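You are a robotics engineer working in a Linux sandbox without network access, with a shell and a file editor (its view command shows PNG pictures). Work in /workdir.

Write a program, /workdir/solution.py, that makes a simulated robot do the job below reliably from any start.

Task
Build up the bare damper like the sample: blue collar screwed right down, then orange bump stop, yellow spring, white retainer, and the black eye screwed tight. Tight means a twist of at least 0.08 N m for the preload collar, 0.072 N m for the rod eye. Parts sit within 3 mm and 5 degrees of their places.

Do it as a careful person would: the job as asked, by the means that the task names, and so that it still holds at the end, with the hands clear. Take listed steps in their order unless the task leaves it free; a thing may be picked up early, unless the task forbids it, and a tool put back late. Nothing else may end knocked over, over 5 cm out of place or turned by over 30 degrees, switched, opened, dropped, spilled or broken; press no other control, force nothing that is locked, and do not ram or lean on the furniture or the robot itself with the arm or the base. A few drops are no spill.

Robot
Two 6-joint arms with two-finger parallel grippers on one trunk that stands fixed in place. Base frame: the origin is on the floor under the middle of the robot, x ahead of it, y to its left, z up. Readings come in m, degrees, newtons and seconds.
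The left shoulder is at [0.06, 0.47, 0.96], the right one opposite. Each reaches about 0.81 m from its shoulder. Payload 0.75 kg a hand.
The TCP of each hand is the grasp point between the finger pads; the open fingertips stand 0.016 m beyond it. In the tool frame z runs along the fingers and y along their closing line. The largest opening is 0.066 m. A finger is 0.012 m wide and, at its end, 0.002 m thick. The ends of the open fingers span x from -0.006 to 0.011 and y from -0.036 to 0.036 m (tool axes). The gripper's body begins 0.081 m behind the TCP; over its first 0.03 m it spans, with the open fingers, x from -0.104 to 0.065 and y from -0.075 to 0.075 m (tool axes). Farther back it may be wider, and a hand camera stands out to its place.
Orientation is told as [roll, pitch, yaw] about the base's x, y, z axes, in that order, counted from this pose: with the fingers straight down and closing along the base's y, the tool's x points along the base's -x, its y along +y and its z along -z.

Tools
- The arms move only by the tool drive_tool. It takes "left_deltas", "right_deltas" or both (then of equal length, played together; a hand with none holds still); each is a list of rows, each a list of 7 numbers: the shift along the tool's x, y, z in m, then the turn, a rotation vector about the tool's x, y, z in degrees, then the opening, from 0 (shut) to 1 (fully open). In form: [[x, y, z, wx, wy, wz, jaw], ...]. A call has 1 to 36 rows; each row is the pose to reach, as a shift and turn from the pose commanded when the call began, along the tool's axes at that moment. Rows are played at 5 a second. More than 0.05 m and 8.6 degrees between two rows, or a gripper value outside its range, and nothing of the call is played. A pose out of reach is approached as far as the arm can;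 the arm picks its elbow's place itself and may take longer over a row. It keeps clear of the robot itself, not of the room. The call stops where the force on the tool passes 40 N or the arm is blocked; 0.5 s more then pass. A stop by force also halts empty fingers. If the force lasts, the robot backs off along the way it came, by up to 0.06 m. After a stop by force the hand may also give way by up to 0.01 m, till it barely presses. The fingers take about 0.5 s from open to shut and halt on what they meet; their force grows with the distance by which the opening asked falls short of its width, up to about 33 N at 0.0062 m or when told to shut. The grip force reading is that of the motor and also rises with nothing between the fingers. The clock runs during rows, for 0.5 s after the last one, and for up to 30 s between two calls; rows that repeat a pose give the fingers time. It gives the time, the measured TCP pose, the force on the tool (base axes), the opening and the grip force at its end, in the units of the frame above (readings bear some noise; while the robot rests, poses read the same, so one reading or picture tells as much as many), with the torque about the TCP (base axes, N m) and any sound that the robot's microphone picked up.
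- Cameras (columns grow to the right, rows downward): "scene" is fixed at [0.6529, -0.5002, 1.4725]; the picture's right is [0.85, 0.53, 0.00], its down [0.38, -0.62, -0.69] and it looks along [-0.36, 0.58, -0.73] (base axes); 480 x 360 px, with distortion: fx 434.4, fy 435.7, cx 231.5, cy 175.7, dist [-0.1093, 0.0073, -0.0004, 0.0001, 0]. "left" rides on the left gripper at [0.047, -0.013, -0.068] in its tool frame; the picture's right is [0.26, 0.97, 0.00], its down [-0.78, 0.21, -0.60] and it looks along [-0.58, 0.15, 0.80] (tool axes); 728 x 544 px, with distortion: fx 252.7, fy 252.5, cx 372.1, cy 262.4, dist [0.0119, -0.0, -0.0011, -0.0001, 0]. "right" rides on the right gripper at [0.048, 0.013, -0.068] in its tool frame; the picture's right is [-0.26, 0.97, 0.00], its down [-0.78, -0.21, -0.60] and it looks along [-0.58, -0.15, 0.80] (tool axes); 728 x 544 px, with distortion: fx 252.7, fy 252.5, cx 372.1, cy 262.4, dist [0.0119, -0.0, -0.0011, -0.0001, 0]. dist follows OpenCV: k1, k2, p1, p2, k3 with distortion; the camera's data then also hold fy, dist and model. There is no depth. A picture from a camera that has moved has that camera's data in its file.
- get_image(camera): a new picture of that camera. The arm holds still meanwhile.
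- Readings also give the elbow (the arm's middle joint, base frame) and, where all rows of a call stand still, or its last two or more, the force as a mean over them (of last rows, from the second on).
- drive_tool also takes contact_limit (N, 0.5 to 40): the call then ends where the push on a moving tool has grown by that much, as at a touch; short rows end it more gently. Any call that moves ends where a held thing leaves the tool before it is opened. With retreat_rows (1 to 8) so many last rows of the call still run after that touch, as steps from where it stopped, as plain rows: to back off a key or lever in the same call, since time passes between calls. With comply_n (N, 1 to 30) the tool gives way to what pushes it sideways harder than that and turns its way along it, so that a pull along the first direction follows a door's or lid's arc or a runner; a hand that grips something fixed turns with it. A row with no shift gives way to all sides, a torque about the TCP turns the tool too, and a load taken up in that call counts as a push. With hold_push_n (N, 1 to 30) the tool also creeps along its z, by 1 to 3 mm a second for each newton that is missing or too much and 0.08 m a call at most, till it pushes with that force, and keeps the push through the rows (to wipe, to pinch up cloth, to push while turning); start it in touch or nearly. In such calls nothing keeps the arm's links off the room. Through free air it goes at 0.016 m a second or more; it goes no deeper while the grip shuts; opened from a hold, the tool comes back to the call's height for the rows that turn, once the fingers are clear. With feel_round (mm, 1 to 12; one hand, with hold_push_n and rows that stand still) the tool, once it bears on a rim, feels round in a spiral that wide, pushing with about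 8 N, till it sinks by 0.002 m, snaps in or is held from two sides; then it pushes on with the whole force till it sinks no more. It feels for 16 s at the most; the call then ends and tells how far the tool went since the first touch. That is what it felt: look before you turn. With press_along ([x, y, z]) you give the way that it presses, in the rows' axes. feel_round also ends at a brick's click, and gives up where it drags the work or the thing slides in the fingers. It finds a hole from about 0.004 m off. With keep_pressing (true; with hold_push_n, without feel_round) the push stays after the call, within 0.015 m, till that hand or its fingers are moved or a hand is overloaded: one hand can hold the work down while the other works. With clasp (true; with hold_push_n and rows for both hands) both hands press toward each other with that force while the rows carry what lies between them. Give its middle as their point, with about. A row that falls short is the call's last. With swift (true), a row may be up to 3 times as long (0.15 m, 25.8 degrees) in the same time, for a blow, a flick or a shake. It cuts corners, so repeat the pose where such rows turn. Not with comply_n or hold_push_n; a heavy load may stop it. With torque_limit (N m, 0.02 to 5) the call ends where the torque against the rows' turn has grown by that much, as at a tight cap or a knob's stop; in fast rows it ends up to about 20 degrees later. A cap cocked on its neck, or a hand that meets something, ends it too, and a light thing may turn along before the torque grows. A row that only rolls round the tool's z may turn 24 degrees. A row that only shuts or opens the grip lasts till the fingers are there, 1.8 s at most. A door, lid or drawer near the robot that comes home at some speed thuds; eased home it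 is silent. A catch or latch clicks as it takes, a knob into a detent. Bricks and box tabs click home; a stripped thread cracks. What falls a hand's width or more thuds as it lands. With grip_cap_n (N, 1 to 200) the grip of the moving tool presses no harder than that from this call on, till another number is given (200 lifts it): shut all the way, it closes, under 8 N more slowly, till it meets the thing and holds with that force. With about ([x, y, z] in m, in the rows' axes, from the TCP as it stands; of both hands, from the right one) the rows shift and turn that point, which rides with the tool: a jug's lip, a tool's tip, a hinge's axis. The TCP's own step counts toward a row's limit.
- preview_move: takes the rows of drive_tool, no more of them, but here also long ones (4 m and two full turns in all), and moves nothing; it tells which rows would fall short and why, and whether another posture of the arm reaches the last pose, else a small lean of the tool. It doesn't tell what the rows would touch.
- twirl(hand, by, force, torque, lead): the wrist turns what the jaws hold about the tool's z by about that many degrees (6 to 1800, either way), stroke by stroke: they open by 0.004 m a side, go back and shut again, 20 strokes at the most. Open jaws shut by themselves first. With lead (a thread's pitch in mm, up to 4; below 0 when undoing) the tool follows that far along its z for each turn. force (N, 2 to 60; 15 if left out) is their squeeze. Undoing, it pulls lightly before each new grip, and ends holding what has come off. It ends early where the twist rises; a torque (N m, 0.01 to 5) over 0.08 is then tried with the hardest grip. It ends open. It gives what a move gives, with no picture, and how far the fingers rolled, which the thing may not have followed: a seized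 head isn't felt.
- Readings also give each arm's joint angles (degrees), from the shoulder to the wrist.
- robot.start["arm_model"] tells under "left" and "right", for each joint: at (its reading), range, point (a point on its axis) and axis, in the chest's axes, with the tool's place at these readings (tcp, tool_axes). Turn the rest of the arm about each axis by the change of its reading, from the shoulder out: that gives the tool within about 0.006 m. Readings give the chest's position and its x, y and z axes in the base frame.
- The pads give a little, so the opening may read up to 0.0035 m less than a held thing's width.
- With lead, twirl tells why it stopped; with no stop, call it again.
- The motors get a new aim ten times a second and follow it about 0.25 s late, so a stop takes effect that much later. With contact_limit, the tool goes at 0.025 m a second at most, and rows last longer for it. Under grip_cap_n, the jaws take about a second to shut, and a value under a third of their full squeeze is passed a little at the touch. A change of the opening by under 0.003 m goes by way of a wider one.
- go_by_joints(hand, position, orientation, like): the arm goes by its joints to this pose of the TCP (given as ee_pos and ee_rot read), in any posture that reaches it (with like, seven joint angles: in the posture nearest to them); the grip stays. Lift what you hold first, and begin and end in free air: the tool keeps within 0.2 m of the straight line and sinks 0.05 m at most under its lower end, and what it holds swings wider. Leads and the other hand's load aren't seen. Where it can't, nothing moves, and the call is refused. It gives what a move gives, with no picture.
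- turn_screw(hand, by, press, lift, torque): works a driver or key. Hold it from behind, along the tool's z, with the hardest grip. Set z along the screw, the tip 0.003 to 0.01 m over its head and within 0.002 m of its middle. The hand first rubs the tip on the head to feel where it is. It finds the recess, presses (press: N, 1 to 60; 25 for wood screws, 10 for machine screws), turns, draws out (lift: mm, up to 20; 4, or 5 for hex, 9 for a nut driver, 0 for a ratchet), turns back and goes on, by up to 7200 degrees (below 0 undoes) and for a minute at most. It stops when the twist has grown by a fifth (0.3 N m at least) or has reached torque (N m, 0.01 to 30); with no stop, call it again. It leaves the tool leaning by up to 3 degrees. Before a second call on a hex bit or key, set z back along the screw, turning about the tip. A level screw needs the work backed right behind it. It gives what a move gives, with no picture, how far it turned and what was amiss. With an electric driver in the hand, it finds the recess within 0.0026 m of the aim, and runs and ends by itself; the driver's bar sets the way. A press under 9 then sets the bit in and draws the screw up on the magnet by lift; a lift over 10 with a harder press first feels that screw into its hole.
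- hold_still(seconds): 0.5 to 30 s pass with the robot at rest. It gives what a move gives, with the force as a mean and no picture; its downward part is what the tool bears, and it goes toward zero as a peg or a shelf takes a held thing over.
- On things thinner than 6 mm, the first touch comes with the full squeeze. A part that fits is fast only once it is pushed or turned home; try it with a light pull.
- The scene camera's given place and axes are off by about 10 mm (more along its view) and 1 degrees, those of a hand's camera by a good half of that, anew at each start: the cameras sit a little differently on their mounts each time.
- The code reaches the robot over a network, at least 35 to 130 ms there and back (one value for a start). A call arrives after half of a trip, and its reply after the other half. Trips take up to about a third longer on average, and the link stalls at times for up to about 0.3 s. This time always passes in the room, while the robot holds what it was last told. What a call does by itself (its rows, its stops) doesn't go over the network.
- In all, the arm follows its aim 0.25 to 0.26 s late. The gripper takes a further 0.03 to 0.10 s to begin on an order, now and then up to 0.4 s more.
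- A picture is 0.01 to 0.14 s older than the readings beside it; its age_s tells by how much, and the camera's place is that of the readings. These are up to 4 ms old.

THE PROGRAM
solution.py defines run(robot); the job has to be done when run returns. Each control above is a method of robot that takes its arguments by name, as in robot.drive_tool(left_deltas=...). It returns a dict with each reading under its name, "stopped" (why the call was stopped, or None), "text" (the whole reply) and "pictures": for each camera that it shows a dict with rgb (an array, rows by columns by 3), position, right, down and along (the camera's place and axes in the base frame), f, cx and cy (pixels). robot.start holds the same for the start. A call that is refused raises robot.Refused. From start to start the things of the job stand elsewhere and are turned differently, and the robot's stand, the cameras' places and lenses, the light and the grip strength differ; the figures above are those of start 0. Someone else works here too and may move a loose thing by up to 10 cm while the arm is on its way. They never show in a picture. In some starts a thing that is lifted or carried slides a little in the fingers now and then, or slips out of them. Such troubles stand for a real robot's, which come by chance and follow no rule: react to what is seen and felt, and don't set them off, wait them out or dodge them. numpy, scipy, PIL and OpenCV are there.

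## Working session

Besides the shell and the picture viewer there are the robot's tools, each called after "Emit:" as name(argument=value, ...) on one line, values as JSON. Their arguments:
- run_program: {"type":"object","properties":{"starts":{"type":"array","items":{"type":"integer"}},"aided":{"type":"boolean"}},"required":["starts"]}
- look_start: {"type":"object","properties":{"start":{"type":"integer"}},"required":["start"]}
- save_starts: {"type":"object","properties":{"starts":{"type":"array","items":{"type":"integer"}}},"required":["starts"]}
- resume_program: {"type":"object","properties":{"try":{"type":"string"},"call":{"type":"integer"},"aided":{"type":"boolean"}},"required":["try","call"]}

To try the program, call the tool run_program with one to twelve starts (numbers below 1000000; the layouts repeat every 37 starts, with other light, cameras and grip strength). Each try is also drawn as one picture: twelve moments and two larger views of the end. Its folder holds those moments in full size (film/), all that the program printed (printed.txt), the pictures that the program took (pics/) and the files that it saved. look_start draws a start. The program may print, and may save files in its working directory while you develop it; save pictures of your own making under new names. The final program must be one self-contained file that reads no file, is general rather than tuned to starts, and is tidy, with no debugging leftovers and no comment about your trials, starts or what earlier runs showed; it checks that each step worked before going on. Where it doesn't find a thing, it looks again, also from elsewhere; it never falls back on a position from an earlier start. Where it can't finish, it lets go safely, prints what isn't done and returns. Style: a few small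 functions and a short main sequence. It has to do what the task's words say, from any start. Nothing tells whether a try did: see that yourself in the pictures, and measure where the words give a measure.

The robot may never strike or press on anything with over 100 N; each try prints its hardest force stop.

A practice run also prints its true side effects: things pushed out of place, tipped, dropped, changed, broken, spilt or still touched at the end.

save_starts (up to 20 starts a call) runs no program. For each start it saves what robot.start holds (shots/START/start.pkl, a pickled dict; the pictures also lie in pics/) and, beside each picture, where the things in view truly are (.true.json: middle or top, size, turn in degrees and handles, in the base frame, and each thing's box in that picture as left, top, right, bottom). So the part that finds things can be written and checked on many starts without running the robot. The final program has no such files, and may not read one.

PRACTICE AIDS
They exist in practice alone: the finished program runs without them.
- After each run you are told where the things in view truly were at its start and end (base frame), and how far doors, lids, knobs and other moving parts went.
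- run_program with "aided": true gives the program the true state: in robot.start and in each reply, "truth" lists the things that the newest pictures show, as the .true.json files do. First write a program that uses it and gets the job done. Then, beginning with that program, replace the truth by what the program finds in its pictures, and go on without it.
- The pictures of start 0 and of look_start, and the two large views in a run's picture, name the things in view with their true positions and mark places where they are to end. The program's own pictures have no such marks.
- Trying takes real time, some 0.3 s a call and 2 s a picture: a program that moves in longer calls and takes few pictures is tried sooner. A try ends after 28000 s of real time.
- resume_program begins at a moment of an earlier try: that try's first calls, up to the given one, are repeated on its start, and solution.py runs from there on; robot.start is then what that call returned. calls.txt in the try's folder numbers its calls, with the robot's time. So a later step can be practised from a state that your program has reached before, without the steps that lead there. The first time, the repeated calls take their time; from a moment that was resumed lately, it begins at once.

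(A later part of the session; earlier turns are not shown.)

```bash
cd /workdir; cat src/10_geometry.py src/20_arm.py src/30_view.py
```

```text
"""Builds up the bare damper: collar, bump stop, spring, retainer and rod eye."""
import itertools
from contextlib import suppress

import cv2
import numpy as np
from scipy import ndimage
from scipy.optimize import least_squares, minimize
from scipy.spatial.transform import Rotation

TABLE = 0.75
OPENING = 0.066
UP = np.array([0.0, 0.0, 1.0])
deg = np.radians


class Failed(Exception):
    """A step that could not be done."""


# ---------------------------------------------------------------- geometry

def turn(vector):
    return Rotation.from_rotvec(vector).as_matrix()


def pose(position=(0, 0, 0), rotation=np.eye(3)):
    T = np.tile(np.eye(4), np.shape(rotation)[:-2] + (1, 1))
    T[..., :3, :3], T[..., :3, 3] = rotation, position
    return T


def step(six):
    """The pose for a shift and a rotation vector."""
    return pose(six[:3], turn(six[3:]))


def gap(A, B):
    """Shift and rotation vector that lead from pose B to pose A."""
    return np.r_[A[:3, 3] - B[:3, 3], Rotation.from_matrix(A[:3, :3] @ B[:3, :3].T).as_rotvec()]


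def carry(T, points):
    return np.asarray(points) @ T[:3, :3].T + T[:3, 3]


def attitude(roll, pitch, yaw):
    """Tool axes for angles in degrees, counted as the robot counts them."""
    return Rotation.from_euler("xyz", [roll, pitch, yaw], degrees=True).as_matrix() * [-1, 1, -1]


def yaw_of(T):
    return np.arctan2(-T[0, 1], T[1, 1])


def unit(v):
    return v / np.linalg.norm(v, axis=-1, keepdims=True)


inv, norm = np.linalg.inv, np.linalg.norm


# ---------------------------------------------------------------- arms

JOINTS = [0, 1, 3, 4, 5, 6]
SLACK = deg([0.12, 0.8, 0.35, 0.15, 0.2, 0.2])  # about how far a joint's aim must lead before it moves
TRUST = np.array([0.7, 1, 0.4, 0.4, 0.4, 0.4])  # how much one reading tells of that
NUDGE = deg([0.03, 0.1, 0.08])                  # least change of aim for a joint that sticks


class Arm:
    """One arm: kinematics, the errors found in its readings, and friction-aware motion."""

    def __init__(self, robot, name):
        self.robot, self.name, self.side = robot, name, 1 if name == "left" else -1
        start = robot.start
        model = start["arm_model"][name]
        chest = pose(start["chest position"], np.array(start["chest axes"]).T)
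        self.zero, self.limits = deg(model["at"])[JOINTS], deg(model["range"])[JOINTS]
        self.points = carry(chest, model["point"])[JOINTS]
        self.axes = unit(np.array(model["axis"])[JOINTS] @ chest[:3, :3].T)
        self.home = chest @ pose(model["tcp"], Rotation.from_matrix(np.array(model["tool_axes"]).T).as_matrix())
        self.upper, self.fore = norm(self.points[[2, 4]] - self.points[[1, 2]], axis=1)
        self.errors = np.zeros(12)              # six joint offsets, then the camera's seat
        self.band = np.array([-SLACK, SLACK])   # aim minus reading at which a joint gives way, back and forth
        self.lead = np.zeros(6)                 # where in that band the aim lies, from -1 to 1
        self.outline = None
        self.read(start)
        self.aim, self.jaw = self.q.copy(), min(self.width, OPENING)

    def links(self, q):
        T = np.eye(4)
        for i in range(6):
            R = turn(np.multiply.outer(q[..., i] - self.zero[i], self.axes[i]))
            T = T @ pose(self.points[i] - R @ self.points[i], R)
            yield T

    def fk(self, q):
        return list(self.links(q))[-1] @ self.home

    def jacobian(self, q):
        links = np.array(list(self.links(q)))
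        axes = np.einsum("nij,nj->ni", links[:, :3, :3], self.axes)
        points = np.einsum("nij,nj->ni", links[:, :3, :3], self.points) + links[:, :3, 3]
        T = links[-1] @ self.home
        return T, np.c_[np.cross(axes, T[:3, 3] - points), axes].T

    def ik(self, T, seed):
        """The joint readings at which the tool truly has pose T."""
        q = seed + self.errors[:6]
        for _ in range(40):
            now, J = self.jacobian(q)
            error = gap(T, now)
            if abs(error).max() < 1e-5:
                break
            change = np.linalg.solve(J.T @ J + 1e-6 * np.eye(6), J.T @ error)
            q = q + change * min(1, 0.3 / abs(change).max())
            q[2] = max(q[2], deg(18))
        return q - self.errors[:6]

    def wrist(self, T):
        """The wrist's offset from the shoulder at a tool pose."""
        return T[:3, 3] - T[:3, 2] * norm(self.home[:3, 3] - self.points[4]) - self.points[1]

    def heading(self, place):
        return np.arctan2(*(place - self.points[1])[1::-1])

    def overreach(self, T):
        """By how much a tool pose lies too far out, for a bent elbow and a shoulder short of its stop."""
        slope = np.arccos((self.points[2, 2] - self.points[1, 2]) / self.upper)
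        lowest = slope + self.limits[1, 1] + self.errors[1] - self.zero[1] - deg(2.5)
        out, up = self.upper * np.array([np.sin(lowest), np.cos(lowest)])
        wrist = self.wrist(T)
        beyond = norm(wrist[:2]) - out - np.sqrt(max(0, self.fore ** 2 - min(0, wrist[2] - up) ** 2))
        return max(beyond, norm(wrist) - 0.985 * (self.upper + self.fore))

    def bent(self, T):
        """True if the wrist is well bent at a tool pose; a straight one would spin."""
        wrist = self.wrist(T)
        along = (wrist @ wrist + self.upper ** 2 - self.fore ** 2) / (2 * norm(wrist))
        upward = unit(UP - wrist * wrist[2] / (wrist @ wrist))
        elbow = along * unit(wrist) + np.sqrt(max(0, self.upper ** 2 - along ** 2)) * upward
        return unit(wrist - elbow) @ T[:3, 2] < np.cos(deg(17))

    def drawn_in(self, T):
        """The pose, drawn toward the shoulder as far as needed to reach it."""
        for _ in range(3):
            T = pose(-max(0, self.overreach(T)) * unit(self.wrist(T) * [1, 1, 0])) @ T
        return T

    def read(self, reply):
        """Takes in a reply; the tool's position sharpens the rounded joint angles."""
        q = deg(reply[self.name + "_joint angles"])[JOINTS]
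        T, J = self.jacobian(q)
        self.q = q + np.linalg.pinv(J[:3]) @ (reply[self.name + "_ee_pos"] - T[:3, 3])
        self.width, self.reply = reply[self.name + "_grip_width"], reply

    @property
    def tool(self):
        return self.fk(self.q + self.errors[:6])

    def lag(self, lead):
        return self.band.mean(axis=0) + lead * (self.band[1] - self.band[0]) / 2

    def drive(self, aims, jaw=None, free=True, **options):
        """Plays joint aims as rows; in free air it learns the friction from them."""
        self.jaw = self.jaw if jaw is None else float(np.clip(jaw, 0, OPENING))
        steps = inv(self.fk(self.aim)) @ self.fk(np.array(aims))
        turns = Rotation.from_matrix(steps[:, :3, :3]).as_rotvec(degrees=True)
        rows = np.c_[steps[:, :3, 3], turns, np.full(len(aims), self.jaw / OPENING)]
        before = self.q
        self.read(self.robot.drive_tool(**{self.name + "_deltas": rows.tolist()}, **options))
        self.aim = aims[-1].copy()
        if self.reply["stopped"]:
            self.aim = self.q.copy()
            if "left the tool" in self.reply["stopped"]:
                raise Failed("it slipped out of the fingers")
            if "torque_limit" not in options:
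                raise Failed("the hand met something")
        elif free:
            for edge, way in zip(self.band, (-1, 1)):
                miss = self.aim - self.q - edge
                slid = (way * self.lead > 0.99) & (way * (self.q - before) > deg(0.08))
                edge += TRUST * miss * (slid | (way * miss > 0))
            self.band = self.lag(0) + np.outer((-1, 1), np.maximum(self.lag(1) - self.lag(0), SLACK / 2))
        return self.reply

    def follow(self, poses, jaw=None, rest=0, **options):
        """Leads the tool through true poses, each joint's aim ahead by its friction."""
        q, last, rows = self.q, self.aim, []
        for T in poses:
            previous, q = q, self.ik(T, q)
            self.lead = np.clip(self.lead + 4 * (q - previous) / SLACK, -1, 1)
            aim = q + self.lag(self.lead)
            size = gap(self.fk(aim), self.fk(last))
            count = int(max(norm(size[:3]) / 0.045, norm(size[3:]) / deg(8), abs(aim - last).max() / deg(16))) + 1
            rows += list(np.linspace(last, aim, count + 1)[1:])
            last = aim
        rows += [last] * rest
        for i in range(0, len(rows), 36):
            if self.drive(rows[i:i + 36], jaw, **options)["stopped"]:
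                break
        return self.reply

    def move(self, T, pace=0.03, **options):
        """Goes straight to a true pose, by at most `pace` metres a row, easing in and out."""
        start = self.tool
        spin = self.twist(T) - self.twist(start)
        way = gap(pose(T[:3, 3], turn(-spin * UP) @ T[:3, :3]), start)
        count = int(1.5 * max(norm(way[:3]) / pace, np.hypot(spin, norm(way[3:])) / deg(8))) + 1
        poses = [pose(start[:3, 3] + s * way[:3], turn(s * spin * UP) @ turn(s * way[3:]) @ start[:3, :3])
                 for s in (1 - np.cos(np.linspace(0, np.pi, count + 1)[1:])) / 2]
        return self.follow([self.drawn_in(T) for T in poses[:-1]] + poses[-1:], **options)

    def twist(self, T):
        """The tool's yaw, counted so that the wrist need not pass its stop between two such values."""
        heading = self.heading(T[:3, 3])
        return heading + (yaw_of(T) - heading + np.pi) % (2 * np.pi) - np.pi

    def settle(self, place, point=(0, 0, 0), within=(0.0007, 0.001), tries=10, free=True):
        """Brings a point of the tool to a place, sideways and in height, by the three big joints."""
        for _ in range(tries):
            T, J = self.jacobian(self.q + self.errors[:6])
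            error = place - carry(T, point)
            if norm(error[:2]) < within[0] and abs(error[2]) < within[1]:
                return True
            J = J[:3, :3] + np.cross(J[3:, :3].T, T[:3, :3] @ point).T
            change = np.zeros(6)
            for joints in ([0, 2], [0, 1, 2]):
                change[joints] = np.linalg.lstsq((J.T * [1, 1, within[0] / within[1] * 0.5])[joints].T,
                                                 error * [1, 1, within[0] / within[1] * 0.5])[0]
                if abs(error - J @ change[:3])[2] < 0.8 * within[1]:
                    break
            needed = norm(J[:2] * change[:3], axis=0) / within[0] + abs(J[2] * change[:3]) / within[1] > 0.35
            way, aim = np.sign(change[:3]) * needed, self.aim.copy()
            self.lead[:3] = np.where(needed, way, self.lead[:3])
            aim[:3] += way * np.maximum(way * (self.q + change + self.lag(self.lead) - aim)[:3], NUDGE)
            self.drive([aim] * 3, free=free)
        return False

    def grip(self, jaw, **options):
        return self.drive([self.aim] * 2, jaw, free=False, **options)


# ---------------------------------------------------------------- pictures

# Finger outline as the hand's camera sees it (mm, tool axes, y from the pad): outer edge, tip, back edge.
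FINGER = np.array([[17.5, 13.2, -20], [9.4, -0.2, 16], [7, -0.2, 16], [-1.1, -0.2, 16], [-15.5, 3.8, -25]]) / 1000


class View:
    """A picture from a hand's camera, placed by the arm's present calibration."""

    def __init__(self, arm, picture=None):
        picture = picture or arm.robot.get_image(camera=arm.name)["pictures"][arm.name]
        axes = Rotation.from_matrix(np.array([picture["right"], picture["down"], picture["along"]]).T)
        self.arm, self.q, self.width = arm, arm.q, arm.width
        self.seat = inv(arm.fk(arm.q)) @ pose(picture["position"], axes.as_matrix())
        self.focus, self.centre = np.array([picture["f"], picture["fy"]]), np.array([picture["cx"], picture["cy"]])
        self.dist = np.array(picture["dist"], float)
        self.rgb = np.array(picture["rgb"], np.uint8)
        upper = self.rgb[:self.rgb.shape[0] // 2:2, ::2].reshape(-1, 3)
        self.white = np.median(upper[upper[:, 2] >= np.percentile(upper[:, 2], 60)], axis=0).astype(np.float32)

    @property
    def colour(self):
        return self.rgb / self.white

    @property
    def linear(self):
        """Proportional to the light, so that blur does not shift edges."""
        return cv2.LUT(self.rgb, (np.arange(256, dtype=np.float32)[:, None, None] / self.white) ** 2.2)

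    @property
    def tool(self):
        return self.arm.fk(self.q + self.arm.errors[:6])

    @property
    def mount(self):
        return self.seat @ step(self.arm.errors[6:])

    @property
    def camera(self):
        return self.tool @ self.mount

    def pixels(self, points, camera=None):
        """Where points show; `camera` is the camera's pose in their frame (the base frame if left out)."""
        p = carry(inv(self.camera if camera is None else camera), points)
        x, y = np.moveaxis(p[..., :2] / np.maximum(p[..., 2:], 0.004), -1, 0)
        k1, k2, p1, p2, _ = self.dist
        r2 = np.minimum(x * x + y * y, 4)
        radial = 1 + k1 * r2 + k2 * r2 * r2
        bend = np.stack([2 * p1 * x * y + p2 * (r2 + 2 * x * x), p1 * (r2 + 2 * y * y) + 2 * p2 * x * y], -1)
        return (np.stack([x, y], -1) * radial[..., None] + bend * (r2 < 4)[..., None]) * self.focus + self.centre

    def rays(self, pixels):
        """Unit rays, in the camera's axes, through pixels."""
        flat = cv2.undistortPoints(((pixels - self.centre) / self.focus).reshape(-1, 1, 2), np.eye(3), self.dist)
        return unit(np.c_[flat[:, 0], np.ones(len(flat))])

    def free(self):
        """True where no finger covers the picture."""
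        mask = np.ones(self.rgb.shape[:2], np.uint8)
        tip = np.array([[x, y, 0.0165] for x in (-0.002, 0.009) for y in (-0.0005, 0.002)])
        far = np.array([[x, y, -0.02] for x in (-0.015, 0.02) for y in (0, 0.014)])
        for side in (1, -1):
            near, back = (self.pixels((p + [0, self.width / 2, 0]) * [1, side, 1], self.mount) for p in (tip, far))
            hull = cv2.convexHull(np.r_[near, near + 10 * (back - near)].round().astype(np.int32))
            cv2.fillConvexPoly(mask, hull, 0)
        return cv2.erode(mask, np.ones((3, 3))) > 0


def sample(image, pixels, outside=np.nan):
    """Interpolated values of an image at an array of pixels."""
    flat = np.asarray(pixels, np.float32).reshape(pixels.shape[0], -1, 2)
    values = cv2.remap(np.asarray(image, np.float32), flat, None, cv2.INTER_LINEAR, borderValue=(outside,) * 4)
    return values.reshape(pixels.shape[:-1] + image.shape[2:])


def top_view(views, grid, height):
    """The median colour, over the views, of a grid of places at one height over the table."""
    points = np.dstack([grid, np.full(grid.shape[:2], TABLE + height)]).astype(np.float32)
    layers = np.empty((len(views),) + points.shape, np.float16)
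    for view, layer in zip(views, layers):
        pixels = np.vstack([view.pixels(strip) for strip in np.array_split(points, 8)])
        layer[:] = sample(np.where(view.free()[..., None], view.colour, np.nan), pixels)
        layer[norm(points - view.camera[:3, 3], axis=-1) > 0.5] = np.nan
    layers.sort(axis=0)
    count = sum(np.isfinite(layer) for layer in layers)[None]
    return np.nan_to_num(np.take_along_axis(layers, count // 2 % len(views), axis=0)[0]).astype(np.float32)


def circle(radius, height, angles):
    """Points and tangents of a level circle."""
    c, s = np.cos(angles), np.sin(angles)
    return np.c_[radius * c, radius * s, height + 0 * c, -s, c, 0 * c]


def segment(a, b, count):
    """Points and tangents of a straight edge, its ends left out."""
    return np.c_[np.linspace(a, b, count + 2)[1:-1], np.tile(unit(np.subtract(b, a)), (count, 1))]


def flanks(radius, low, high, eye, count):
    """The two outlines of an upright cylinder; seen from the eye, each runs with the cylinder on its left."""
    edges = []
    for side in (1, -1):
        angle = np.arctan2(eye[1], eye[0]) + side * np.arccos(min(1, radius / norm(eye[:2])))
        x, y = radius * np.cos(angle), radius * np.sin(angle)
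        edges.append(segment(*[(x, y, low), (x, y, high)][::side], count))
    return np.vstack(edges)


def hidden(points, eye, cylinders):
    """True for points that one of the upright cylinders (radius, low, high) hides from the eye."""
    way, covered = eye - points, np.zeros(len(points), bool)
    nearest = -(points[:, :2] * way[:, :2]).sum(1) / (way[:, :2] ** 2).sum(1)
    for radius, low, high in cylinders:
        first, last = np.clip(np.sort([(z - points[:, 2]) / way[:, 2] for z in (low, high)], axis=0), 0, 1)
        closest = points[:, :2] + way[:, :2] * np.clip(nearest, first, last)[:, None]
        covered |= (last - first > 0.002) & (norm(closest, axis=1) < radius - 0.0002)
    return covered


def edge_pixels(view, camera, edges):
    """The pixels of edge points and the normals there, which point to the edge's left."""
    pixels = view.pixels(edges[:, :3], camera)
    along = unit(view.pixels(edges[:, :3] + 1e-4 * edges[:, 3:], camera) - pixels + 1e-9)
    return pixels, along[:, ::-1] * [1, -1]


def find_edges(view, camera, edges, reach, image, free):
    """Seeks the strongest edge across each model edge. Gives rows of point, pixel, normal and weight."""
    pixels, normals = edge_pixels(view, camera, edges)
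    along = normals[:, ::-1] * [-1, 1]
    offsets = np.arange(-reach - 1.5, reach + 1.6, 0.25)
    probes = pixels[:, None] + offsets[:, None] * normals[:, None]
    profile = np.mean([sample(image, probes + k * along[:, None], 0) for k in (-1, 0, 1)], axis=0)
    slope = 4 * ndimage.gaussian_filter1d(profile, 2.5, axis=1, order=1)
    slope = norm(slope, axis=2) / 3 ** 0.5 if slope.ndim == 3 else slope
    peaks = (slope[:, 1:-1] >= slope[:, :-2]) & (slope[:, 1:-1] > slope[:, 2:])
    best = (peaks * slope[:, 1:-1] * np.exp(-(offsets[1:-1] / reach) ** 2)).argmax(axis=1) + 1
    a, b, c = (slope[np.arange(len(best)), best + k] for k in (-1, 0, 1))
    shift = offsets[best] + 0.125 * (a - c) / np.minimum(a - 2 * b + c, -1e-9)
    found = pixels + shift[:, None] * normals
    good = (b > 0.012) & (abs(shift) < reach) & (np.minimum(sample(free, found, 0), sample(free, pixels, 0)) > 0.99)
    return np.c_[edges[:, :3], found, normals, np.minimum(b / 0.08, 1)][good]


def misfit(view, camera, found):
    """How far, in pixels, the model's edge points lie across the edges that were found for them."""
    return ((view.pixels(found[:, :3], camera) - found[:, 3:5]) * found[:, 5:7]).sum(axis=1)


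def soften(residuals, scale):
    """Residuals whose squares grow ever more slowly beyond `scale`."""
    return np.sign(residuals) * np.sqrt(np.log1p((residuals / scale) ** 2))


def refine(residuals, start, spread, steps=8):
    """Least squares from a first guess whose entries may be off by about `spread`."""
    return start + least_squares(lambda change: residuals(start + change), 0 * start, x_scale=spread,
                                 max_nfev=steps, ftol=1e-3).x
```

```bash
cd /workdir; cat src/40_calibration.py src/50_parts.py
```

```text
# ---------------------------------------------------------------- the stands, and calibration on them

PLATE = np.array([0.028, 0.036, 0.0065])        # half sides and thickness
SCREWS = [(x, y, 0.0077) for x in (-0.02, 0.02) for y in (-0.028, 0.028)]
BLOCK, CAP, THREAD = (0.022, 0.007, 0.024), (0.0125, 0.024, 0.035), (0.011, 0.035, 0.0515)
BODY, ROD = (0.0103, 0.0515, 0.0865), (0.0029, 0.0865, 0.1335)
BUILT = (0.017, 0.035, 0.155)                   # all that a finished damper carries
SPREAD = np.r_[deg([1.5, 1, 1, 3, 2, 3]), [0.007] * 3, deg([0.7] * 3)]


def stand_edges(eye, cover):
    """The edges of a stand that show from the eye; `cover` lists cylinders that hide its column."""
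    corners = PLATE[:2] * np.array([(1, 1), (-1, 1), (-1, -1), (1, -1)])
    edges = []
    for a, b in zip(corners, np.roll(corners, -1, axis=0)):
        height = 0 if (eye[:2] - a) @ (a + b) > 0 else PLATE[2]
        edges.append(segment((*a, height), (*b, height), 12))
    edges += [circle(0.0037, 0, np.arange(6) * np.pi / 3) + [*screw, 0, 0, 0] for screw in SCREWS]
    edges += [flanks(*CAP, eye, 2), flanks(*THREAD, eye, 4), flanks(*BODY[:2], BODY[2] - 0.002, eye, 10),
              flanks(*ROD, eye, 12)]
    edges = np.vstack(edges)
    column = [(r + 0.002, low, high) for r, low, high in (BLOCK, CAP, THREAD, BODY, ROD)]
    flat = edges[:, 2] < 0.01
    return edges[~(flat & hidden(edges[:, :3], eye, column) | hidden(edges[:, :3], eye, [BODY, *cover]))]


def finger_outline(views):
    """Signed distance, on a threefold grid, from the open fingers: they stay dark while the scene changes."""
    brightest = np.max([view.colour.mean(axis=2) for view in views], axis=0)
    labels, _ = ndimage.label(cv2.resize(brightest, None, fx=3, fy=3, interpolation=cv2.INTER_CUBIC) > 0.62)
    scene = (labels == np.bincount(labels[labels > 0]).argmax()).astype(np.uint8)
    outside, inside = (cv2.distanceTransform(m, cv2.DIST_L2, cv2.DIST_MASK_PRECISE) for m in (scene, 1 - scene))
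    return (outside - inside) / 3


def finger_misfit(view):
    points = np.vstack([segment(FINGER[i], FINGER[i + 1], 10)[:, :3] for i in (0, 2, 3)]) + [0, OPENING / 2, 0]
    pixels = view.pixels(np.r_[points, points * [1, -1, 1]], view.mount) * 3 + 1
    return ndimage.map_coordinates(view.arm.outline, pixels.T[::-1], order=1, mode="nearest")


def match_features(views):
    """Rows of two view numbers and the two rays of a feature that both views show."""
    sift = cv2.SIFT_create(1000, contrastThreshold=0.02, enable_precise_upscale=True)
    features, rows = [], []
    for view in views:
        mask = (view.arm.outline[1::3, 1::3] > 6).astype(np.uint8)
        points, looks = sift.detectAndCompute(view.rgb.mean(axis=2).astype(np.uint8), mask)
        features.append((view.rays(np.array([p.pt for p in points])), np.sqrt(looks / looks.sum(1, keepdims=True))))
    for i, j in itertools.combinations(range(len(views)), 2):
        distance = 1 - features[i][1] @ features[j][1].T
        best, two = distance.argmin(axis=1), np.partition(distance, 1, axis=1)
        good = (two[:, 0] < 0.6 * two[:, 1]) & (distance.argmin(axis=0)[best] == np.arange(len(best)))
        rows.append(np.c_[np.tile([i, j], (good.sum(), 1)), features[i][0][good], features[j][0][best[good]]])
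    return np.vstack(rows)


def feature_misfit(cameras, matches):
    """How far, in about pixels, the two rays of each match pass each other."""
    A, B = cameras[matches[:, 0].astype(int)], cameras[matches[:, 1].astype(int)]
    a, b = (np.einsum("nij,nj->ni", C[:, :3, :3], ray) for C, ray in ((A, matches[:, 2:5]), (B, matches[:, 5:8])))
    across_a, across_b = (np.cross(A[:, :3, 3] - B[:, :3, 3], ray) for ray in (a, b))
    return 250 * (across_a * b).sum(axis=1) / np.sqrt((across_a ** 2 + across_b ** 2).sum(axis=1))


class Calibration:
    """Finds both arms' errors and the two stands from fingers, matched features and the stands' edges."""

    def __init__(self, arms, views):
        self.arms, self.views, self.first = arms, list(views), {view.arm: view for view in views}
        self.stands, self.covers, self.edges = np.zeros((0, 3)), [], []
        for arm in arms:
            arm.outline = finger_outline([view for view in views if view.arm is arm])
        self.matches = np.zeros((0, 8))
        for scale in (30, 5):
            self.adjust(scale)
        self.matches = match_features(views)
        for scale in (10, 4, 1.5, 0.5):
            self.adjust(scale)
        self.matches = self.matches[abs(feature_misfit(self.cameras(), self.matches)) < 3]

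    def stand(self, number):
        x, y, yaw = self.stands[number]
        return pose((x, y, TABLE), turn(yaw * UP))

    def cameras(self):
        cameras = np.empty((len(self.views), 4, 4))
        for arm in self.arms:
            own = [i for i, view in enumerate(self.views) if view.arm is arm]
            tools = arm.fk(np.array([self.views[i].q for i in own]) + arm.errors[:6])
            cameras[own] = tools @ np.array([self.views[i].seat for i in own]) @ step(arm.errors[6:])
        return cameras

    def adjust(self, scale):
        def residuals(x):
            self.arms[0].errors, self.arms[1].errors, self.stands = x[:12], x[12:24], x[24:].reshape(-1, 3)
            cameras, stands = self.cameras(), [inv(self.stand(k)) for k in range(len(self.stands))]
            terms = [x[:24] / spread[:24], 0.7 * soften(feature_misfit(cameras, self.matches), scale)]
            terms += [soften(finger_misfit(view), scale) * max(1, scale / 2) for view in self.first.values()]
            terms += [soften(misfit(self.views[i], stands[k] @ cameras[i], found), scale) * found[:, 7]
                      for i, k, found in self.edges]
            return np.concatenate(terms)

        spread = np.r_[SPREAD, SPREAD, np.tile([0.003, 0.003, 0.03], len(self.stands))]
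        start = np.r_[self.arms[0].errors, self.arms[1].errors, self.stands.ravel()]
        residuals(least_squares(residuals, start, x_scale=spread, max_nfev=12, ftol=1e-3).x)

    def measure(self, i, reach):
        view = self.views[i]
        for k, cover in enumerate(self.covers):
            camera = inv(self.stand(k)) @ view.camera
            if norm(camera[:3, 3]) < 0.4:
                found = find_edges(view, camera, stand_edges(camera[:3, 3], cover), reach, view.linear, view.free())
                if len(found) > 15:
                    yield i, k, found

    def sight(self, view, cover):
        """The damper's pose as one close view shows it, given the cylinders that hide some of it."""
        camera, x, image, free = inv(self.stand(0)) @ view.camera, np.zeros(6), view.linear, view.free()
        spread = np.r_[[0.001] * 3, deg([0.25] * 3)]
        for reach in (4, 2.5, 1.5):
            seen = camera @ step(x)
            found = find_edges(view, seen, stand_edges(seen[:3, 3], self.covers[0] + cover), reach, image, free)
            x = refine(lambda x: np.r_[soften(misfit(view, camera @ step(x), found), reach / 4) * found[:, 7],
                                       x / spread], x, spread)
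        return view.camera @ inv(camera @ step(x))

    def place_stands(self, damper, sample):
        self.stands, self.covers = np.array([damper, sample]), [[], [BUILT]]
        for reach in (5, 3, 2, 1.5):
            self.edges = [e for i in range(len(self.views)) for e in self.measure(i, reach)]
            self.adjust(reach / 4)


def band(size, inner, outer, yaw=None):
    """An averaging kernel between two circles (radii in mm) or, given a yaw, two outlines of the plate."""
    x, y = np.mgrid[-size:size + 1, -size:size + 1]
    distance = np.hypot(x, y)
    if yaw is not None:
        distance = np.maximum(abs(x * np.cos(yaw) + y * np.sin(yaw)) - 1000 * PLATE[0],
                              abs(y * np.cos(yaw) - x * np.sin(yaw)) - 1000 * PLATE[1])
    kernel = ((distance >= inner) & (distance <= outer)).astype(np.float32)
    return kernel / kernel.sum()


def find_stands(views, grid, top):
    """Place and yaw of the bare damper's stand and of the sample's: dark plates, the sample's under yellow."""
    dark, yaws = np.clip((0.7 - top.max(axis=2)) / 0.2, 0, 1), deg(np.arange(0, 180, 3))
    scores = np.array([cv2.filter2D(dark, -1, band(56, -7, -1, yaw) - band(56, 2, 7, yaw)) for yaw in yaws])
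    best, stands = scores.max(axis=0), []
    for _ in range(2):
        i, j = np.unravel_index(best.argmax(), best.shape)
        if best[i, j] < 0.7:
            raise Failed("the damper and the sample were not both found")
        stands.append([*grid[i, j], yaws[scores[:, i, j].argmax()]])
        best[norm(grid - grid[i, j], axis=2) < 0.05] = 0

    def yellowness(stand):
        patch = np.mgrid[-0.012:0.013:0.001, -0.012:0.013:0.001].T + stand[:2]
        colour = top_view(views, patch, 0.08)
        return np.mean(colour[..., 1] - colour[..., 2])

    return sorted(stands, key=yellowness)


# ---------------------------------------------------------------- finding the parts

class Part:
    """A loose part. Its frame has the origin in the middle of its foot and z along its axis."""

    def __init__(self, name, rings, bore, seat, tips, hold, thread=0):
        self.name, self.rings, self.bore = name, np.array(rings) / 1000, bore / 1000
        self.radius, self.height = self.rings[:, 0].max(), self.rings[:, 2].max()
        self.width = 2 * self.radius - 0.0007   # what the opening reads when it is held
        self.seat = seat / 1000                 # its foot over the table when it is in place
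        self.tips = tips / 1000                 # the lowest fingertip over its foot when it is picked up
        self.hold = hold / 1000                 # from the fingertips back to the middle of the grip
        self.thread = thread / 1000             # how far it is screwed down


COLLAR = Part("blue collar", [(16.7, 0, 8.8)], bore=11.2, seat=36.7, tips=1.5, hold=3.5, thread=4.3)
STOP = Part("orange bump stop", [(8, 0, 12)], bore=3.2, seat=88, tips=2.5, hold=4.5)
SPRING = Part("yellow spring", [(14.4, 2, 72)], bore=12, seat=45.7, tips=48, hold=10)
RETAINER = Part("white retainer", [(11.5, 0, 5.5), (15.6, 5.5, 9)], bore=3.3, seat=114.3, tips=2.5, hold=3.5)
EYE = Part("black rod eye", [(6.9, 0, 16), (6.9, 16, 30)], bore=3, seat=124, tips=5, hold=5, thread=4.2)
PARTS = [COLLAR, STOP, SPRING, RETAINER, EYE]
GRID = np.moveaxis(np.mgrid[0.18:0.66:0.001, -0.42:0.40:0.001], 0, -1)


def likeness(part, colour):
    """From 0 to 1, how well colours (the table's white being 1, 1, 1) fit a part."""
    r, g, b = np.moveaxis(colour, -1, 0)
    orange = (r - g) / (r + g + 0.1)
    value = {COLLAR: lambda: ((b - r) / (b + r + 0.1) - 0.15) / 0.15,
             STOP: lambda: (orange - 0.12) / 0.08,
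             SPRING: lambda: np.minimum((g - b) / (g + b + 0.1) - 0.06, 0.35 - 1.5 * orange) / 0.1,
             RETAINER: lambda: np.minimum(b - 0.4, 0.3 - abs(r - b)) / 0.15,
             EYE: lambda: np.minimum(0.55 - np.maximum(r, b), 0.25 - abs(r - b)) / 0.15}[part]()
    value = np.clip(value, 0, 1).astype(np.float32)
    return cv2.morphologyEx(value, cv2.MORPH_CLOSE, np.ones((9, 9))) if part is SPRING else value


def outline(part, eye):
    """The edges of a part's outline seen from the eye (in its frame), each with the part on its left."""
    edges, facing = [], np.arctan2(eye[1], eye[0])
    for radius, low, high in part.rings:
        half = np.arccos(min(1, radius / norm(eye[:2])))
        near, far = np.linspace(-half, half, 18)[1:-1], np.linspace(half, 2 * np.pi - half, 22)[1:-1]
        edges.append(flanks(radius, low, high, eye, int(np.clip((high - low) * 800, 4, 20))))
        for height, above in ((low, -1), (high, 1)):
            behind = (eye[2] - height) * above > 0
            edges.append(circle(radius, height, facing + (far if behind else near)) * [1, 1, 1, *[-above * (-1) ** behind] * 3])
    edges = np.vstack(edges)
    points = edges[:, :3]
    beyond = ~hidden(points, eye, part.rings) & ~hidden(points, 2 * points - eye, part.rings)
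    return edges[beyond]


def spring_shape(view, camera, within):
    """A picture of the spring with the gaps between its coils filled, for a spring about where it is expected."""
    r, g, b = np.moveaxis(view.colour, -1, 0)
    near, filled = np.zeros((2,) + r.shape, np.uint8)
    around = np.vstack([circle(SPRING.radius + within, height, np.arange(16) * np.pi / 8)[:, :3]
                        for height in (-within, SPRING.height + within)])
    cv2.fillConvexPoly(near, cv2.convexHull(view.pixels(around, camera).round().astype(np.int32)), 1)
    labels, _ = ndimage.label(near & view.free() & (g - b > 0.27 * (g + b + 0.1)) & (r - g < 0.21 * (r + g + 0.1)),
                              np.ones((3, 3)))
    sizes = np.bincount(labels.ravel())[1:]
    if sizes.sum() > 0.03 * near.sum():
        wire = np.isin(labels, 1 + np.flatnonzero(sizes > 0.15 * sizes.max()))
        cv2.fillConvexPoly(filled, cv2.convexHull(cv2.findNonZero(wire.astype(np.uint8))), 1)
    return filled.astype(np.float32)


def agreement(part, view, camera):
    """From 0 to 1, how much the view looks as if the part were there; None where it would not show."""
    edges = outline(part, camera[:3, 3])
    pixels = view.pixels(edges[:, :3], camera)
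    middle, free = view.pixels(part.height / 2 * UP, camera), view.free()
    own = likeness(part, view.colour)
    inner, outer = middle + 0.7 * (pixels - middle), pixels + unit(pixels - middle) * 0.004 * view.focus / norm(camera[:3, 3])
    shows = np.minimum(sample(free, inner[None], 0), sample(free, outer[None], 0))[0] > 0.99
    if shows.mean() < 0.3:
        return None
    inside, outside = (sample(own, p[None, shows]).mean() for p in (inner, outer))
    if part is RETAINER:
        grey, hole = view.colour.mean(axis=2), view.pixels(part.height * UP, camera)
        darkest = np.nanmin(sample(grey, hole + np.mgrid[-2:3, -2:3].T, 1))
        return inside * np.clip(3 * (1 - darkest / np.median(sample(grey, inner[None, shows]))), 0, 1)
    return inside * (1 - outside)


def candidates(part, top):
    """The likeliest places of a part in a top view, with their scores."""
    def mean(image, inner, outer):
        return cv2.filter2D(image, -1, band(int(outer) + 1, inner, outer), borderType=cv2.BORDER_CONSTANT)

    radius, bore, table = 1000 * part.radius, 1000 * part.bore, likeness(RETAINER, top)
    if part is RETAINER:
        grey = top.mean(axis=2)
        face = mean(grey, bore + 2, radius - 2)
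        rough = np.sqrt(abs(mean(grey ** 2, bore + 2, radius - 2) - face ** 2))
        scores = np.clip(2.5 * (face - mean(grey, 0, bore - 1) - 3 * rough) / (face + 0.1), 0, 1)
        scores *= mean(table, bore + 2, radius + 8) ** 2
    else:
        scores = mean(likeness(part, top), 0 if part in (SPRING, EYE) else bore + 0.5, radius)
        scores *= (0.1 + 0.9 * mean(table, radius + 3, radius + 10)) ** (1 if part is SPRING else 2)
    for _ in range(5):
        best = np.unravel_index(scores.argmax(), scores.shape)
        yield GRID[best], scores[best]
        scores[norm(GRID - GRID[best], axis=2) < 0.01] = 0


def rank_places(part, views, top, stands):
    """Places where the part may stand, best first, with how well the top view and the single views bear it out."""
    ranked = []
    for (x, y), score in candidates(part, top):
        place = pose((x, y, TABLE))
        votes = [agreement(part, view, inv(place) @ view.camera) for view in views
                 if not any(hidden(np.array([[x - a, y - b, part.height / 2]]), view.camera[:3, 3] - (a, b, TABLE),
                                   [(BUILT[0], 0, BUILT[2])])[0] for a, b, _ in stands)]
        votes = [vote for vote in votes if vote is not None and np.isfinite(vote)]
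        if votes and norm(stands[:, :2] - (x, y), axis=1).min() > 0.03:
            ranked.append((max(score, 0) ** 0.5 * np.percentile(votes, 45), place))
    return sorted(ranked, key=lambda entry: -entry[0])


def part_edges(part, eye):
    edges = outline(part, eye)
    if part is EYE:
        return edges[edges[:, 2] < part.rings[0, 2] - 0.001]
    if part is SPRING:
        return edges
    return np.r_[edges, circle(part.bore, part.height, np.arange(20) * np.pi / 10) * [1, 1, 1, -1, -1, -1]]


def contrast(part, view, camera, within):
    """A function that tells how well the part's colour ends at its edges, for a camera pose and shifts in pixels."""
    grey = view.colour.mean(axis=2)
    own = {RETAINER: lambda: grey, EYE: lambda: -np.log(np.clip(grey, 0.03, 0.7)),
           SPRING: lambda: spring_shape(view, camera, within)}.get(part, lambda: likeness(part, view.colour))()
    own = cv2.GaussianBlur(np.where(view.free(), own, np.nan), (3, 3), 0)

    def scores(camera, shifts=np.zeros((1, 2))):
        edges = part_edges(part, camera[:3, 3])
        pixels, normals = edge_pixels(view, camera, edges)
        inside, outside = (sample(own, pixels + k * normals + shifts[:, None]) for k in (2, -2))
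        steps = np.nan_to_num(inside - outside)
        if part is RETAINER:
            steps = np.clip(steps, -0.03, np.where(norm(edges[:, :2], axis=1) < 0.005, 0.5, 0.05))
        return steps, normals

    return scores


def best_shift(part, view, camera, within):
    """The rays, in the part's frame, to where it is expected and to where its outline lies on its colour."""
    size = min(int(within * view.focus[0] / norm(camera[:3, 3])), 45)
    shifts = np.mgrid[-size:size + 1, -size:size + 1].reshape(2, -1).T
    steps, _ = contrast(part, view, camera, within)(camera, shifts)
    middle = view.pixels(part.height / 2 * UP, camera)
    return view.rays(np.array([middle, middle + shifts[steps.sum(axis=1).argmax()]])) @ camera[:3, :3].T


def slide(part, view, camera):
    """How far a held part lies higher on its axis than expected."""
    scores, rises = contrast(part, view, camera, 0.02), np.arange(-2.2 * part.hold, 0.007, 0.0005)
    support = [steps[0] @ abs(normals[:, 1]) for steps, normals in (scores(pose(-rise * UP) @ camera) for rise in rises)]
    return rises[np.argmax(np.where(abs(rises) < 0.0016, 1.3, 1) * support + 1e-3 * (abs(rises) < 0.0003))]


def fit_part(part, sights, guess, spread, within):
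    """The part's pose that fits its edges best.

    `sights` pairs views with their cameras' poses, in the same frame as `guess`. `spread` tells how far the
    guess may be off along and about that frame's axes; `within` how far it is sought for in the last view.
    """
    def placed(x):
        return pose(guess[:3, 3] + x[:3], turn(x[3:]) @ guess[:3, :3])

    def residuals(x, found, scale):
        terms = [soften(misfit(view, inv(placed(x)) @ camera, f), scale) * f[:, 7] for (view, camera), f in zip(sights, found)]
        return np.concatenate(terms + [x / spread])

    view, camera = sights[-1]
    own = inv(guess) @ camera
    before, after = (guess[:3, :3] @ ray for ray in best_shift(part, view, own, within))
    distance, across = norm(own[:3, 3] - part.height / 2 * UP), np.eye(3) - np.outer(after, after)
    weights = np.diag(1e-4 / np.array(spread[:3]))
    x = np.r_[np.linalg.lstsq(np.r_[across, weights], np.r_[-distance * across @ before, 0, 0, 0])[0], 0, 0, 0]
    images = [(spring_shape(view, inv(placed(x)) @ camera, 0.004) if part is SPRING else view.linear, view.free())
              for view, camera in sights]
    for reach in (4, 3, 2, 1.5):
        cameras = [inv(placed(x)) @ camera for _, camera in sights]
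        found = [find_edges(view, camera, part_edges(part, camera[:3, 3]), reach, *image)
                 for (view, _), camera, image in zip(sights, cameras, images)]
        x = refine(lambda x: residuals(x, found, reach / 4), x, spread)
    return placed(x)


def height_on_rod(part, view, camera):
    """The height of a part's foot on the damper: where its rims lie on the strongest edges of the view."""
    image = spring_shape(view, pose(-part.seat * UP) @ camera, 0.01)[..., None] if part is SPRING else view.colour
    image = cv2.GaussianBlur(np.where(view.free()[..., None], image, np.nan), (0, 0), 1.2)

    def support(height):
        own = pose(-height * UP) @ camera
        edges = part_edges(part, own[:3, 3])
        front = circle(part.radius, part.height, np.arctan2(own[1, 3], own[0, 3]) + np.linspace(-1, 1, 16))
        pixels, normals = edge_pixels(view, own, np.r_[edges[norm(edges[:, :2], axis=1) > part.bore + 0.001],
                                                       front[:16 * (part in (COLLAR, STOP, RETAINER))]])
        change = np.diff(sample(image, pixels + np.multiply.outer((-1.5, 1.5), normals)), axis=0).reshape(len(pixels), -1)
        return np.nansum(np.sqrt(abs(change)) * abs(normals[:, 1:]))

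    return max(part.seat + np.arange(-0.003, 0.012, 0.00025), key=support)
```

```bash
cd /workdir; cat src/60_plan.py src/70_hold.py
```

```text
# ---------------------------------------------------------------- choosing grasps

LEANS = (25, 15, 35, 45, 5)                     # degrees by which the fingers point away from the camera's side
PAD = 0.003                                     # the middle of the pads along the tool's x


def grasp(part, lean):
    """The tool's pose in the frame of the part that it holds."""
    axes = attitude(0, -lean, 0)
    height = part.tips + part.hold * np.cos(deg(lean)) + 0.005 * np.sin(deg(lean))
    return pose(height * UP - axes @ [PAD, 0, 0.016 - part.hold], axes)


def spot(place, yaw, rise=0):
    """An upright frame at a place, or some way over it."""
    return pose(np.asarray(place) + rise * UP, turn(yaw * UP))


def lattice(xs, ys, zs):
    return np.array(list(itertools.product(xs, ys, zs))) / 1000


HAND = np.vstack([lattice((-20, 8, 35), range(-75, 76, 15), (-78, -100)), lattice((45, 58, 70), (-30, -10, 10, 30), (-62, -90)),
                  lattice((-104, -80, -55), (-22, 0, 22), (-100, -135)),
                  lattice((-35, 0, 35), (-40, 0, 40), range(-120, -241, -30))])


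def hand_points(opening):
    """Points on the hand, in the tool's frame."""
    finger = np.vstack([lattice(np.linspace(-3 - 25 * s, 9 + 22 * s, 3), (0, 2 + 22 * s), [16 - 70 * s])
                        for s in np.linspace(0, 1, 8)]) + [0, opening / 2, 0]
    return np.vstack([finger, finger * [1, -1, 1], HAND])


def clearance(arm, T, points, posts):
    """The least distance from the hand and forearm to upright posts (rows of x, y, radius, top)."""
    forearm = arm.points[1] + np.outer(np.linspace(0.7, 1, 7), arm.wrist(T)) - 0.035 * UP
    points = np.r_[carry(T, points), forearm]
    posts = posts[norm(posts[:, :2] - T[:2, 3], axis=1) < 0.3]
    aside = norm(points[:, None, :2] - posts[:, :2], axis=2) - posts[:, 2]
    return np.maximum(aside, points[:, 2:] - TABLE - posts[:, 3]).min(initial=1)


def crowding(room):
    return np.inf if room < 0.002 else 3 * max(0, 1 - room / 0.014)


def best_pick(arm, part, place, lean, posts):
    """The cost and yaw of the best way to stand the hand round a part on the table."""
    best, hold, points = (np.inf, 0), grasp(part, lean), hand_points(2 * part.radius + 0.018)
    for swing in sorted(range(-120, 121, 15), key=abs):
        yaw, cost = arm.heading(place) + deg(swing), abs(swing) / 90
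        poses = [spot(place, yaw, rise) @ hold for rise in (0, 0.03, 0.07, 0.11, 0.15)]
        if cost < best[0] and max(map(arm.overreach, poses[:2])) < 0 and all(map(arm.bent, poses)):
            cost += crowding(min(clearance(arm, arm.drawn_in(T), points, posts) for T in poses))
            best = min(best, (cost, yaw))
    return best


def mount_yaws(arm, part, foot, lean, posts):
    """The widest run of yaws at which the hand can lead a part from over the rod down to its seat."""
    hold, points, runs = grasp(part, lean), hand_points(2 * part.radius + 0.02), [[]]
    if part is COLLAR and lean < LEANS[0]:
        return []                               # the rod would meet the gripper's body
    for yaw in arm.heading(foot) + deg(np.arange(-75, 76, 5)):
        low, high = (spot(foot, yaw, rise) @ hold for rise in (part.seat, ROD[2] + 0.015))
        if max(map(arm.overreach, (low, high))) < 0 and arm.bent(low) and clearance(arm, low, points, posts) > 0.012:
            runs[-1].append(yaw)
        else:
            runs.append([])
    return max(runs, key=len)


def mount_cost(part, yaws):
    if len(yaws) < (13 if part in (COLLAR, EYE) else 3):
        return np.inf
    return max(0, 2.5 - yaws[-1] + yaws[0]) * (1.5 if part in (COLLAR, EYE) else 0.5)


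# ---------------------------------------------------------------- a part in the hand

IN_HAND = [0.001, 0.0007, 0.001, 0.01, 0.01, 0.01]
PECKS = [(0, 0), (-1, 0), (1, 0), (0, 0), (-2, 0), (0, 1), (0, -1), (2, 0), (-3, 0), (-1.5, 1.2), (-1.5, -1.2),
         (1.5, 1.2), (1.5, -1.2), (3, 0), (-4, 0), (4, 0)]      # mm, away from the camera and across
SWAY = deg([0.7, 0, 0, 0, 0, 0])
PITCH = 0.001                                   # of both threads
GENTLE, FIRM = 0.05, 0.2                        # torques that end a stroke: to find a thread's end, to tighten


class Hold:
    """A part between the fingers of an arm, and the work on the damper with it."""

    def __init__(self, calibration, arm, part, lean, yaws=(0,)):
        self.calibration, self.arm, self.part, self.lean, self.yaws = calibration, arm, part, lean, yaws
        self.seat = inv(grasp(part, lean))      # the part's pose in the tool's frame
        self.foot, self.yaw, self.risen = calibration.stand(0)[:3, 3], self.middle, 0

    @property
    def middle(self):
        return self.yaws[len(self.yaws) // 2]

    @property
    def place(self):
        return self.arm.tool @ self.seat

    @property
    def height(self):
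        return self.place[2, 3] - self.foot[2]

    def at(self, height, yaw=None, aside=(0, 0)):
        """The tool's pose for the part on the damper's axis."""
        return spot(self.foot, self.yaw if yaw is None else yaw, height) @ pose((*aside, 0)) @ inv(self.seat)

    def holds(self):
        return self.arm.jaw == 0 and abs(self.arm.width - self.part.width) < 0.003

    def feel(self):
        if not self.holds():
            raise Failed("it is not in the fingers")

    def look(self):
        """Follows any slide of the part in the fingers."""
        self.feel()
        view = View(self.arm)
        rise = slide(self.part, view, inv(self.seat) @ view.mount)
        if abs(rise) > 0.002:
            self.seat, self.risen = self.seat @ pose(rise * UP), self.risen + rise
        shift = gap(fit_part(self.part, [(view, view.mount)], self.seat, IN_HAND, 0.0015), self.seat)[:3]
        ray = unit(self.seat[:3, 3] - view.mount[:3, 3])
        self.seat = pose(shift - ray * (shift @ ray)) @ self.seat
        print('  in hand', round(rise * 1000, 1), (shift * 1000).round(1), TRUTH(self.part, self.place))  # dev
        if not -self.part.hold < self.risen < 0.004:
            raise Failed("it slid in the fingers")
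        return view

    def sight(self, view):
        """Finds the damper's axis at the part's height anew; gives the damper's pose."""
        height = self.place[2, 3] - TABLE
        stand = self.calibration.sight(view, [(self.part.radius, height, height + self.part.height)])
        self.foot = carry(stand, (height - 0.012) * UP) - (height - 0.012) * UP
        return stand

    def lower(self, height, pace=0.004, **options):
        self.arm.move(self.at(height), pace, rest=2, **options)
        self.feel()

    def peck(self, top, aside):
        """Lines the part up just over a height and lets the shoulder alone lower it; True if it goes on."""
        arm, point = self.arm, self.seat[:3, 3]
        T, J = arm.jacobian(arm.q + arm.errors[:6])
        way = J[:3, 1] + np.cross(J[3:, 1], T[:3, :3] @ point)
        entry = carry(self.at(top, aside=aside), point)
        arm.settle(entry + 0.005 * way / way[2], point, within=(0.0006, 0.002), tries=6)
        before = self.place[:3, 3]  # dev
        arm.lead[1:3] = 1, 0
        aim = np.r_[arm.aim[0], (arm.q + arm.lag(arm.lead))[1:3], arm.aim[3:]]
        for sink in (self.height - top + 0.004, 0.003, 0.003):
            aim[1] -= sink / way[2]
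            arm.drive([(arm.aim + aim) / 2] + [aim] * 3, free=False)
            print('  peck', aside * 1000, ((before - self.foot) @ turn(self.yaw * UP) * 1000).round(1), ((self.place[:3, 3] - self.foot) @ turn(self.yaw * UP) * 1000).round(1))  # dev
            if self.height < top - 0.0025:
                return True
        return False

    def caught(self):
        """True if the rod keeps the part from following the arm from side to side."""
        self.lower(ROD[2] - 0.007, free=False)
        aim, places = self.arm.aim, []
        for way in (1, -1, 0):
            self.arm.drive([aim + way * SWAY] * 3, free=False)
            places.append(self.place[:2, 3])
        print('  sway', (norm(places[0] - places[1]) * 1000).round(1), round(self.height * 1000, 1), TRUTH(self.part))  # dev
        return norm(places[0] - places[1]) < 0.6 * 2 * SWAY[0] * norm(self.foot[:2] - self.arm.points[1, :2]) or True

    def slip_over(self, top):
        """Brings the part's hole over what ends at that height, and feels for it in a growing pattern."""
        for count, aside in enumerate(PECKS):
            self.lower(top + 0.011, free=count == 0)
            if count == 0 and top == ROD[2]:  # dev
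                aim = self.arm.aim; self.arm.drive([aim + SWAY] * 3); a = self.place[:2, 3]; self.arm.drive([aim - SWAY] * 3); print('  free sway', (norm(a - self.place[:2, 3]) * 1000).round(1)); self.arm.lead[0] = -1; self.lower(top + 0.011)  # dev
            if count % 2 == 0:
                self.sight(self.look())
            if self.peck(top, np.array(aside) / 1000) and (top < ROD[2] or self.caught()):
                return
        raise Failed("it does not go on")

    def swing(self, yaw, height, pace=7.5, **options):
        """Turns the hand about the damper's axis, by `pace` degrees a row; True if it met resistance."""
        start, last = self.height, self.yaw + (yaw_of(self.place) - self.yaw + np.pi) % (2 * np.pi) - np.pi
        steps = np.linspace(0, 1, int(abs(yaw - last) / deg(pace)) + 2)[1:]
        self.yaw = yaw
        return bool(self.arm.follow([self.at(start + (height - start) * min(1, 3 * s), last + s * (yaw - last))
                                     for s in steps], **options)["stopped"])

    def let_go(self):
        self.arm.grip(2 * self.part.radius + 0.014)
        self.seat, self.risen = inv(grasp(self.part, self.lean)), 0

    def take(self, height, yaw):
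        """Grips the part where it sits on the damper."""
        height -= 0.0015 * (self.part is COLLAR)
        self.swing(yaw, height + 0.001)
        self.arm.settle(self.foot + height * UP, self.seat[:3, 3], within=(0.0015, 0.0028))
        self.arm.grip(0)
        self.feel()

    def stroke(self, by, push, pace, torque):
        """Turns the part clockwise by up to an angle; gives the angle and whether it met that torque."""
        start = self.yaw
        stopped = self.swing(max(self.yaws[0], start - by), self.height - push, pace, free=False, torque_limit=torque)
        return (start - yaw_of(self.place) + 1) % (2 * np.pi) - 1, stopped

    def screw(self, left):
        """Turns the part down by about so far: till two gentle strokes in a row stop, then three times firmly."""
        tight, stopped = 0, False
        for count in range(60):
            if tight < 2:
                angle, stopped = self.stroke(deg(60) if stopped or left < 0 else np.pi, 0.003 if count < 3 else 0.001, 7.5, GENTLE)
            else:
                angle, stopped = self.stroke(deg(50), 0, 3, FIRM)
            left -= PITCH * angle / (2 * np.pi)
            tight = tight + 1 if stopped or (tight >= 2 and left < 0.001) else 0
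            print('  stroke', count, tight, ((self.place[:3, 3] - self.foot) * 1000).round(1), round(np.degrees(angle)), round(left * 1000, 1), self.arm.width, 'stop' * stopped, TRUTH(self.part))  # dev
            if tight == 5:
                return
            if left < -0.004:
                break
            self.let_go()
            self.take(self.part.seat + max(0, left), self.yaws[-1])
        raise Failed("it does not get tight")

    def work_in(self):
        """Presses the retainer into the spring, twisting it to and fro so that the spring finds the middle."""
        calm = 0
        for count in range(10):
            yaw = np.clip(self.middle + deg(30) * (-1) ** count, self.yaws[0], self.yaws[-1])
            self.swing(yaw, min(self.height, self.part.seat + 0.002) - 0.004 - 0.001 * count * (calm == 0), free=False)
            self.feel()
            print('  twist', ((self.place[:3, 3] - self.foot) * 1000).round(1), self.arm.reply[self.arm.name + '_ft_force'], TRUTH(self.part), TRUTH(SPRING))  # dev
            calm += self.height < self.part.seat + 0.0017
            if calm == 2:
                return

    def work_home(self, height):
        """Leads the part down from a height to its seat, lets go and sees that it sits there."""
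        part = self.part
        for _ in range(4):
            if part is SPRING:
                self.lower(part.seat + 0.009, free=False)
                self.sight(self.look())
                self.arm.settle(self.foot + (part.seat + 0.004) * UP, self.seat[:3, 3], (0.0006, 0.003), 5, free=False)
            self.lower(min(self.height, part.seat + part.thread) - 0.001, free=False)
            print('  down', ((self.place[:3, 3] - self.foot) * 1000).round(1), TRUTH(part))  # dev
            if part.thread:
                self.screw(min(height - part.seat, part.thread))
            if part is RETAINER:
                self.work_in()
            felt = self.height if part is RETAINER else 0
            self.let_go()
            view = View(self.arm)
            height = height_on_rod(part, view, inv(self.sight(view)) @ view.camera)
            print('  seen', round((height - part.seat) * 1000, 1), TRUTH(part))  # dev
            if max(height, felt) < part.seat + 0.002:
                return
            self.take(max(height, felt), self.middle)
        raise Failed("it does not come down to its seat")
```

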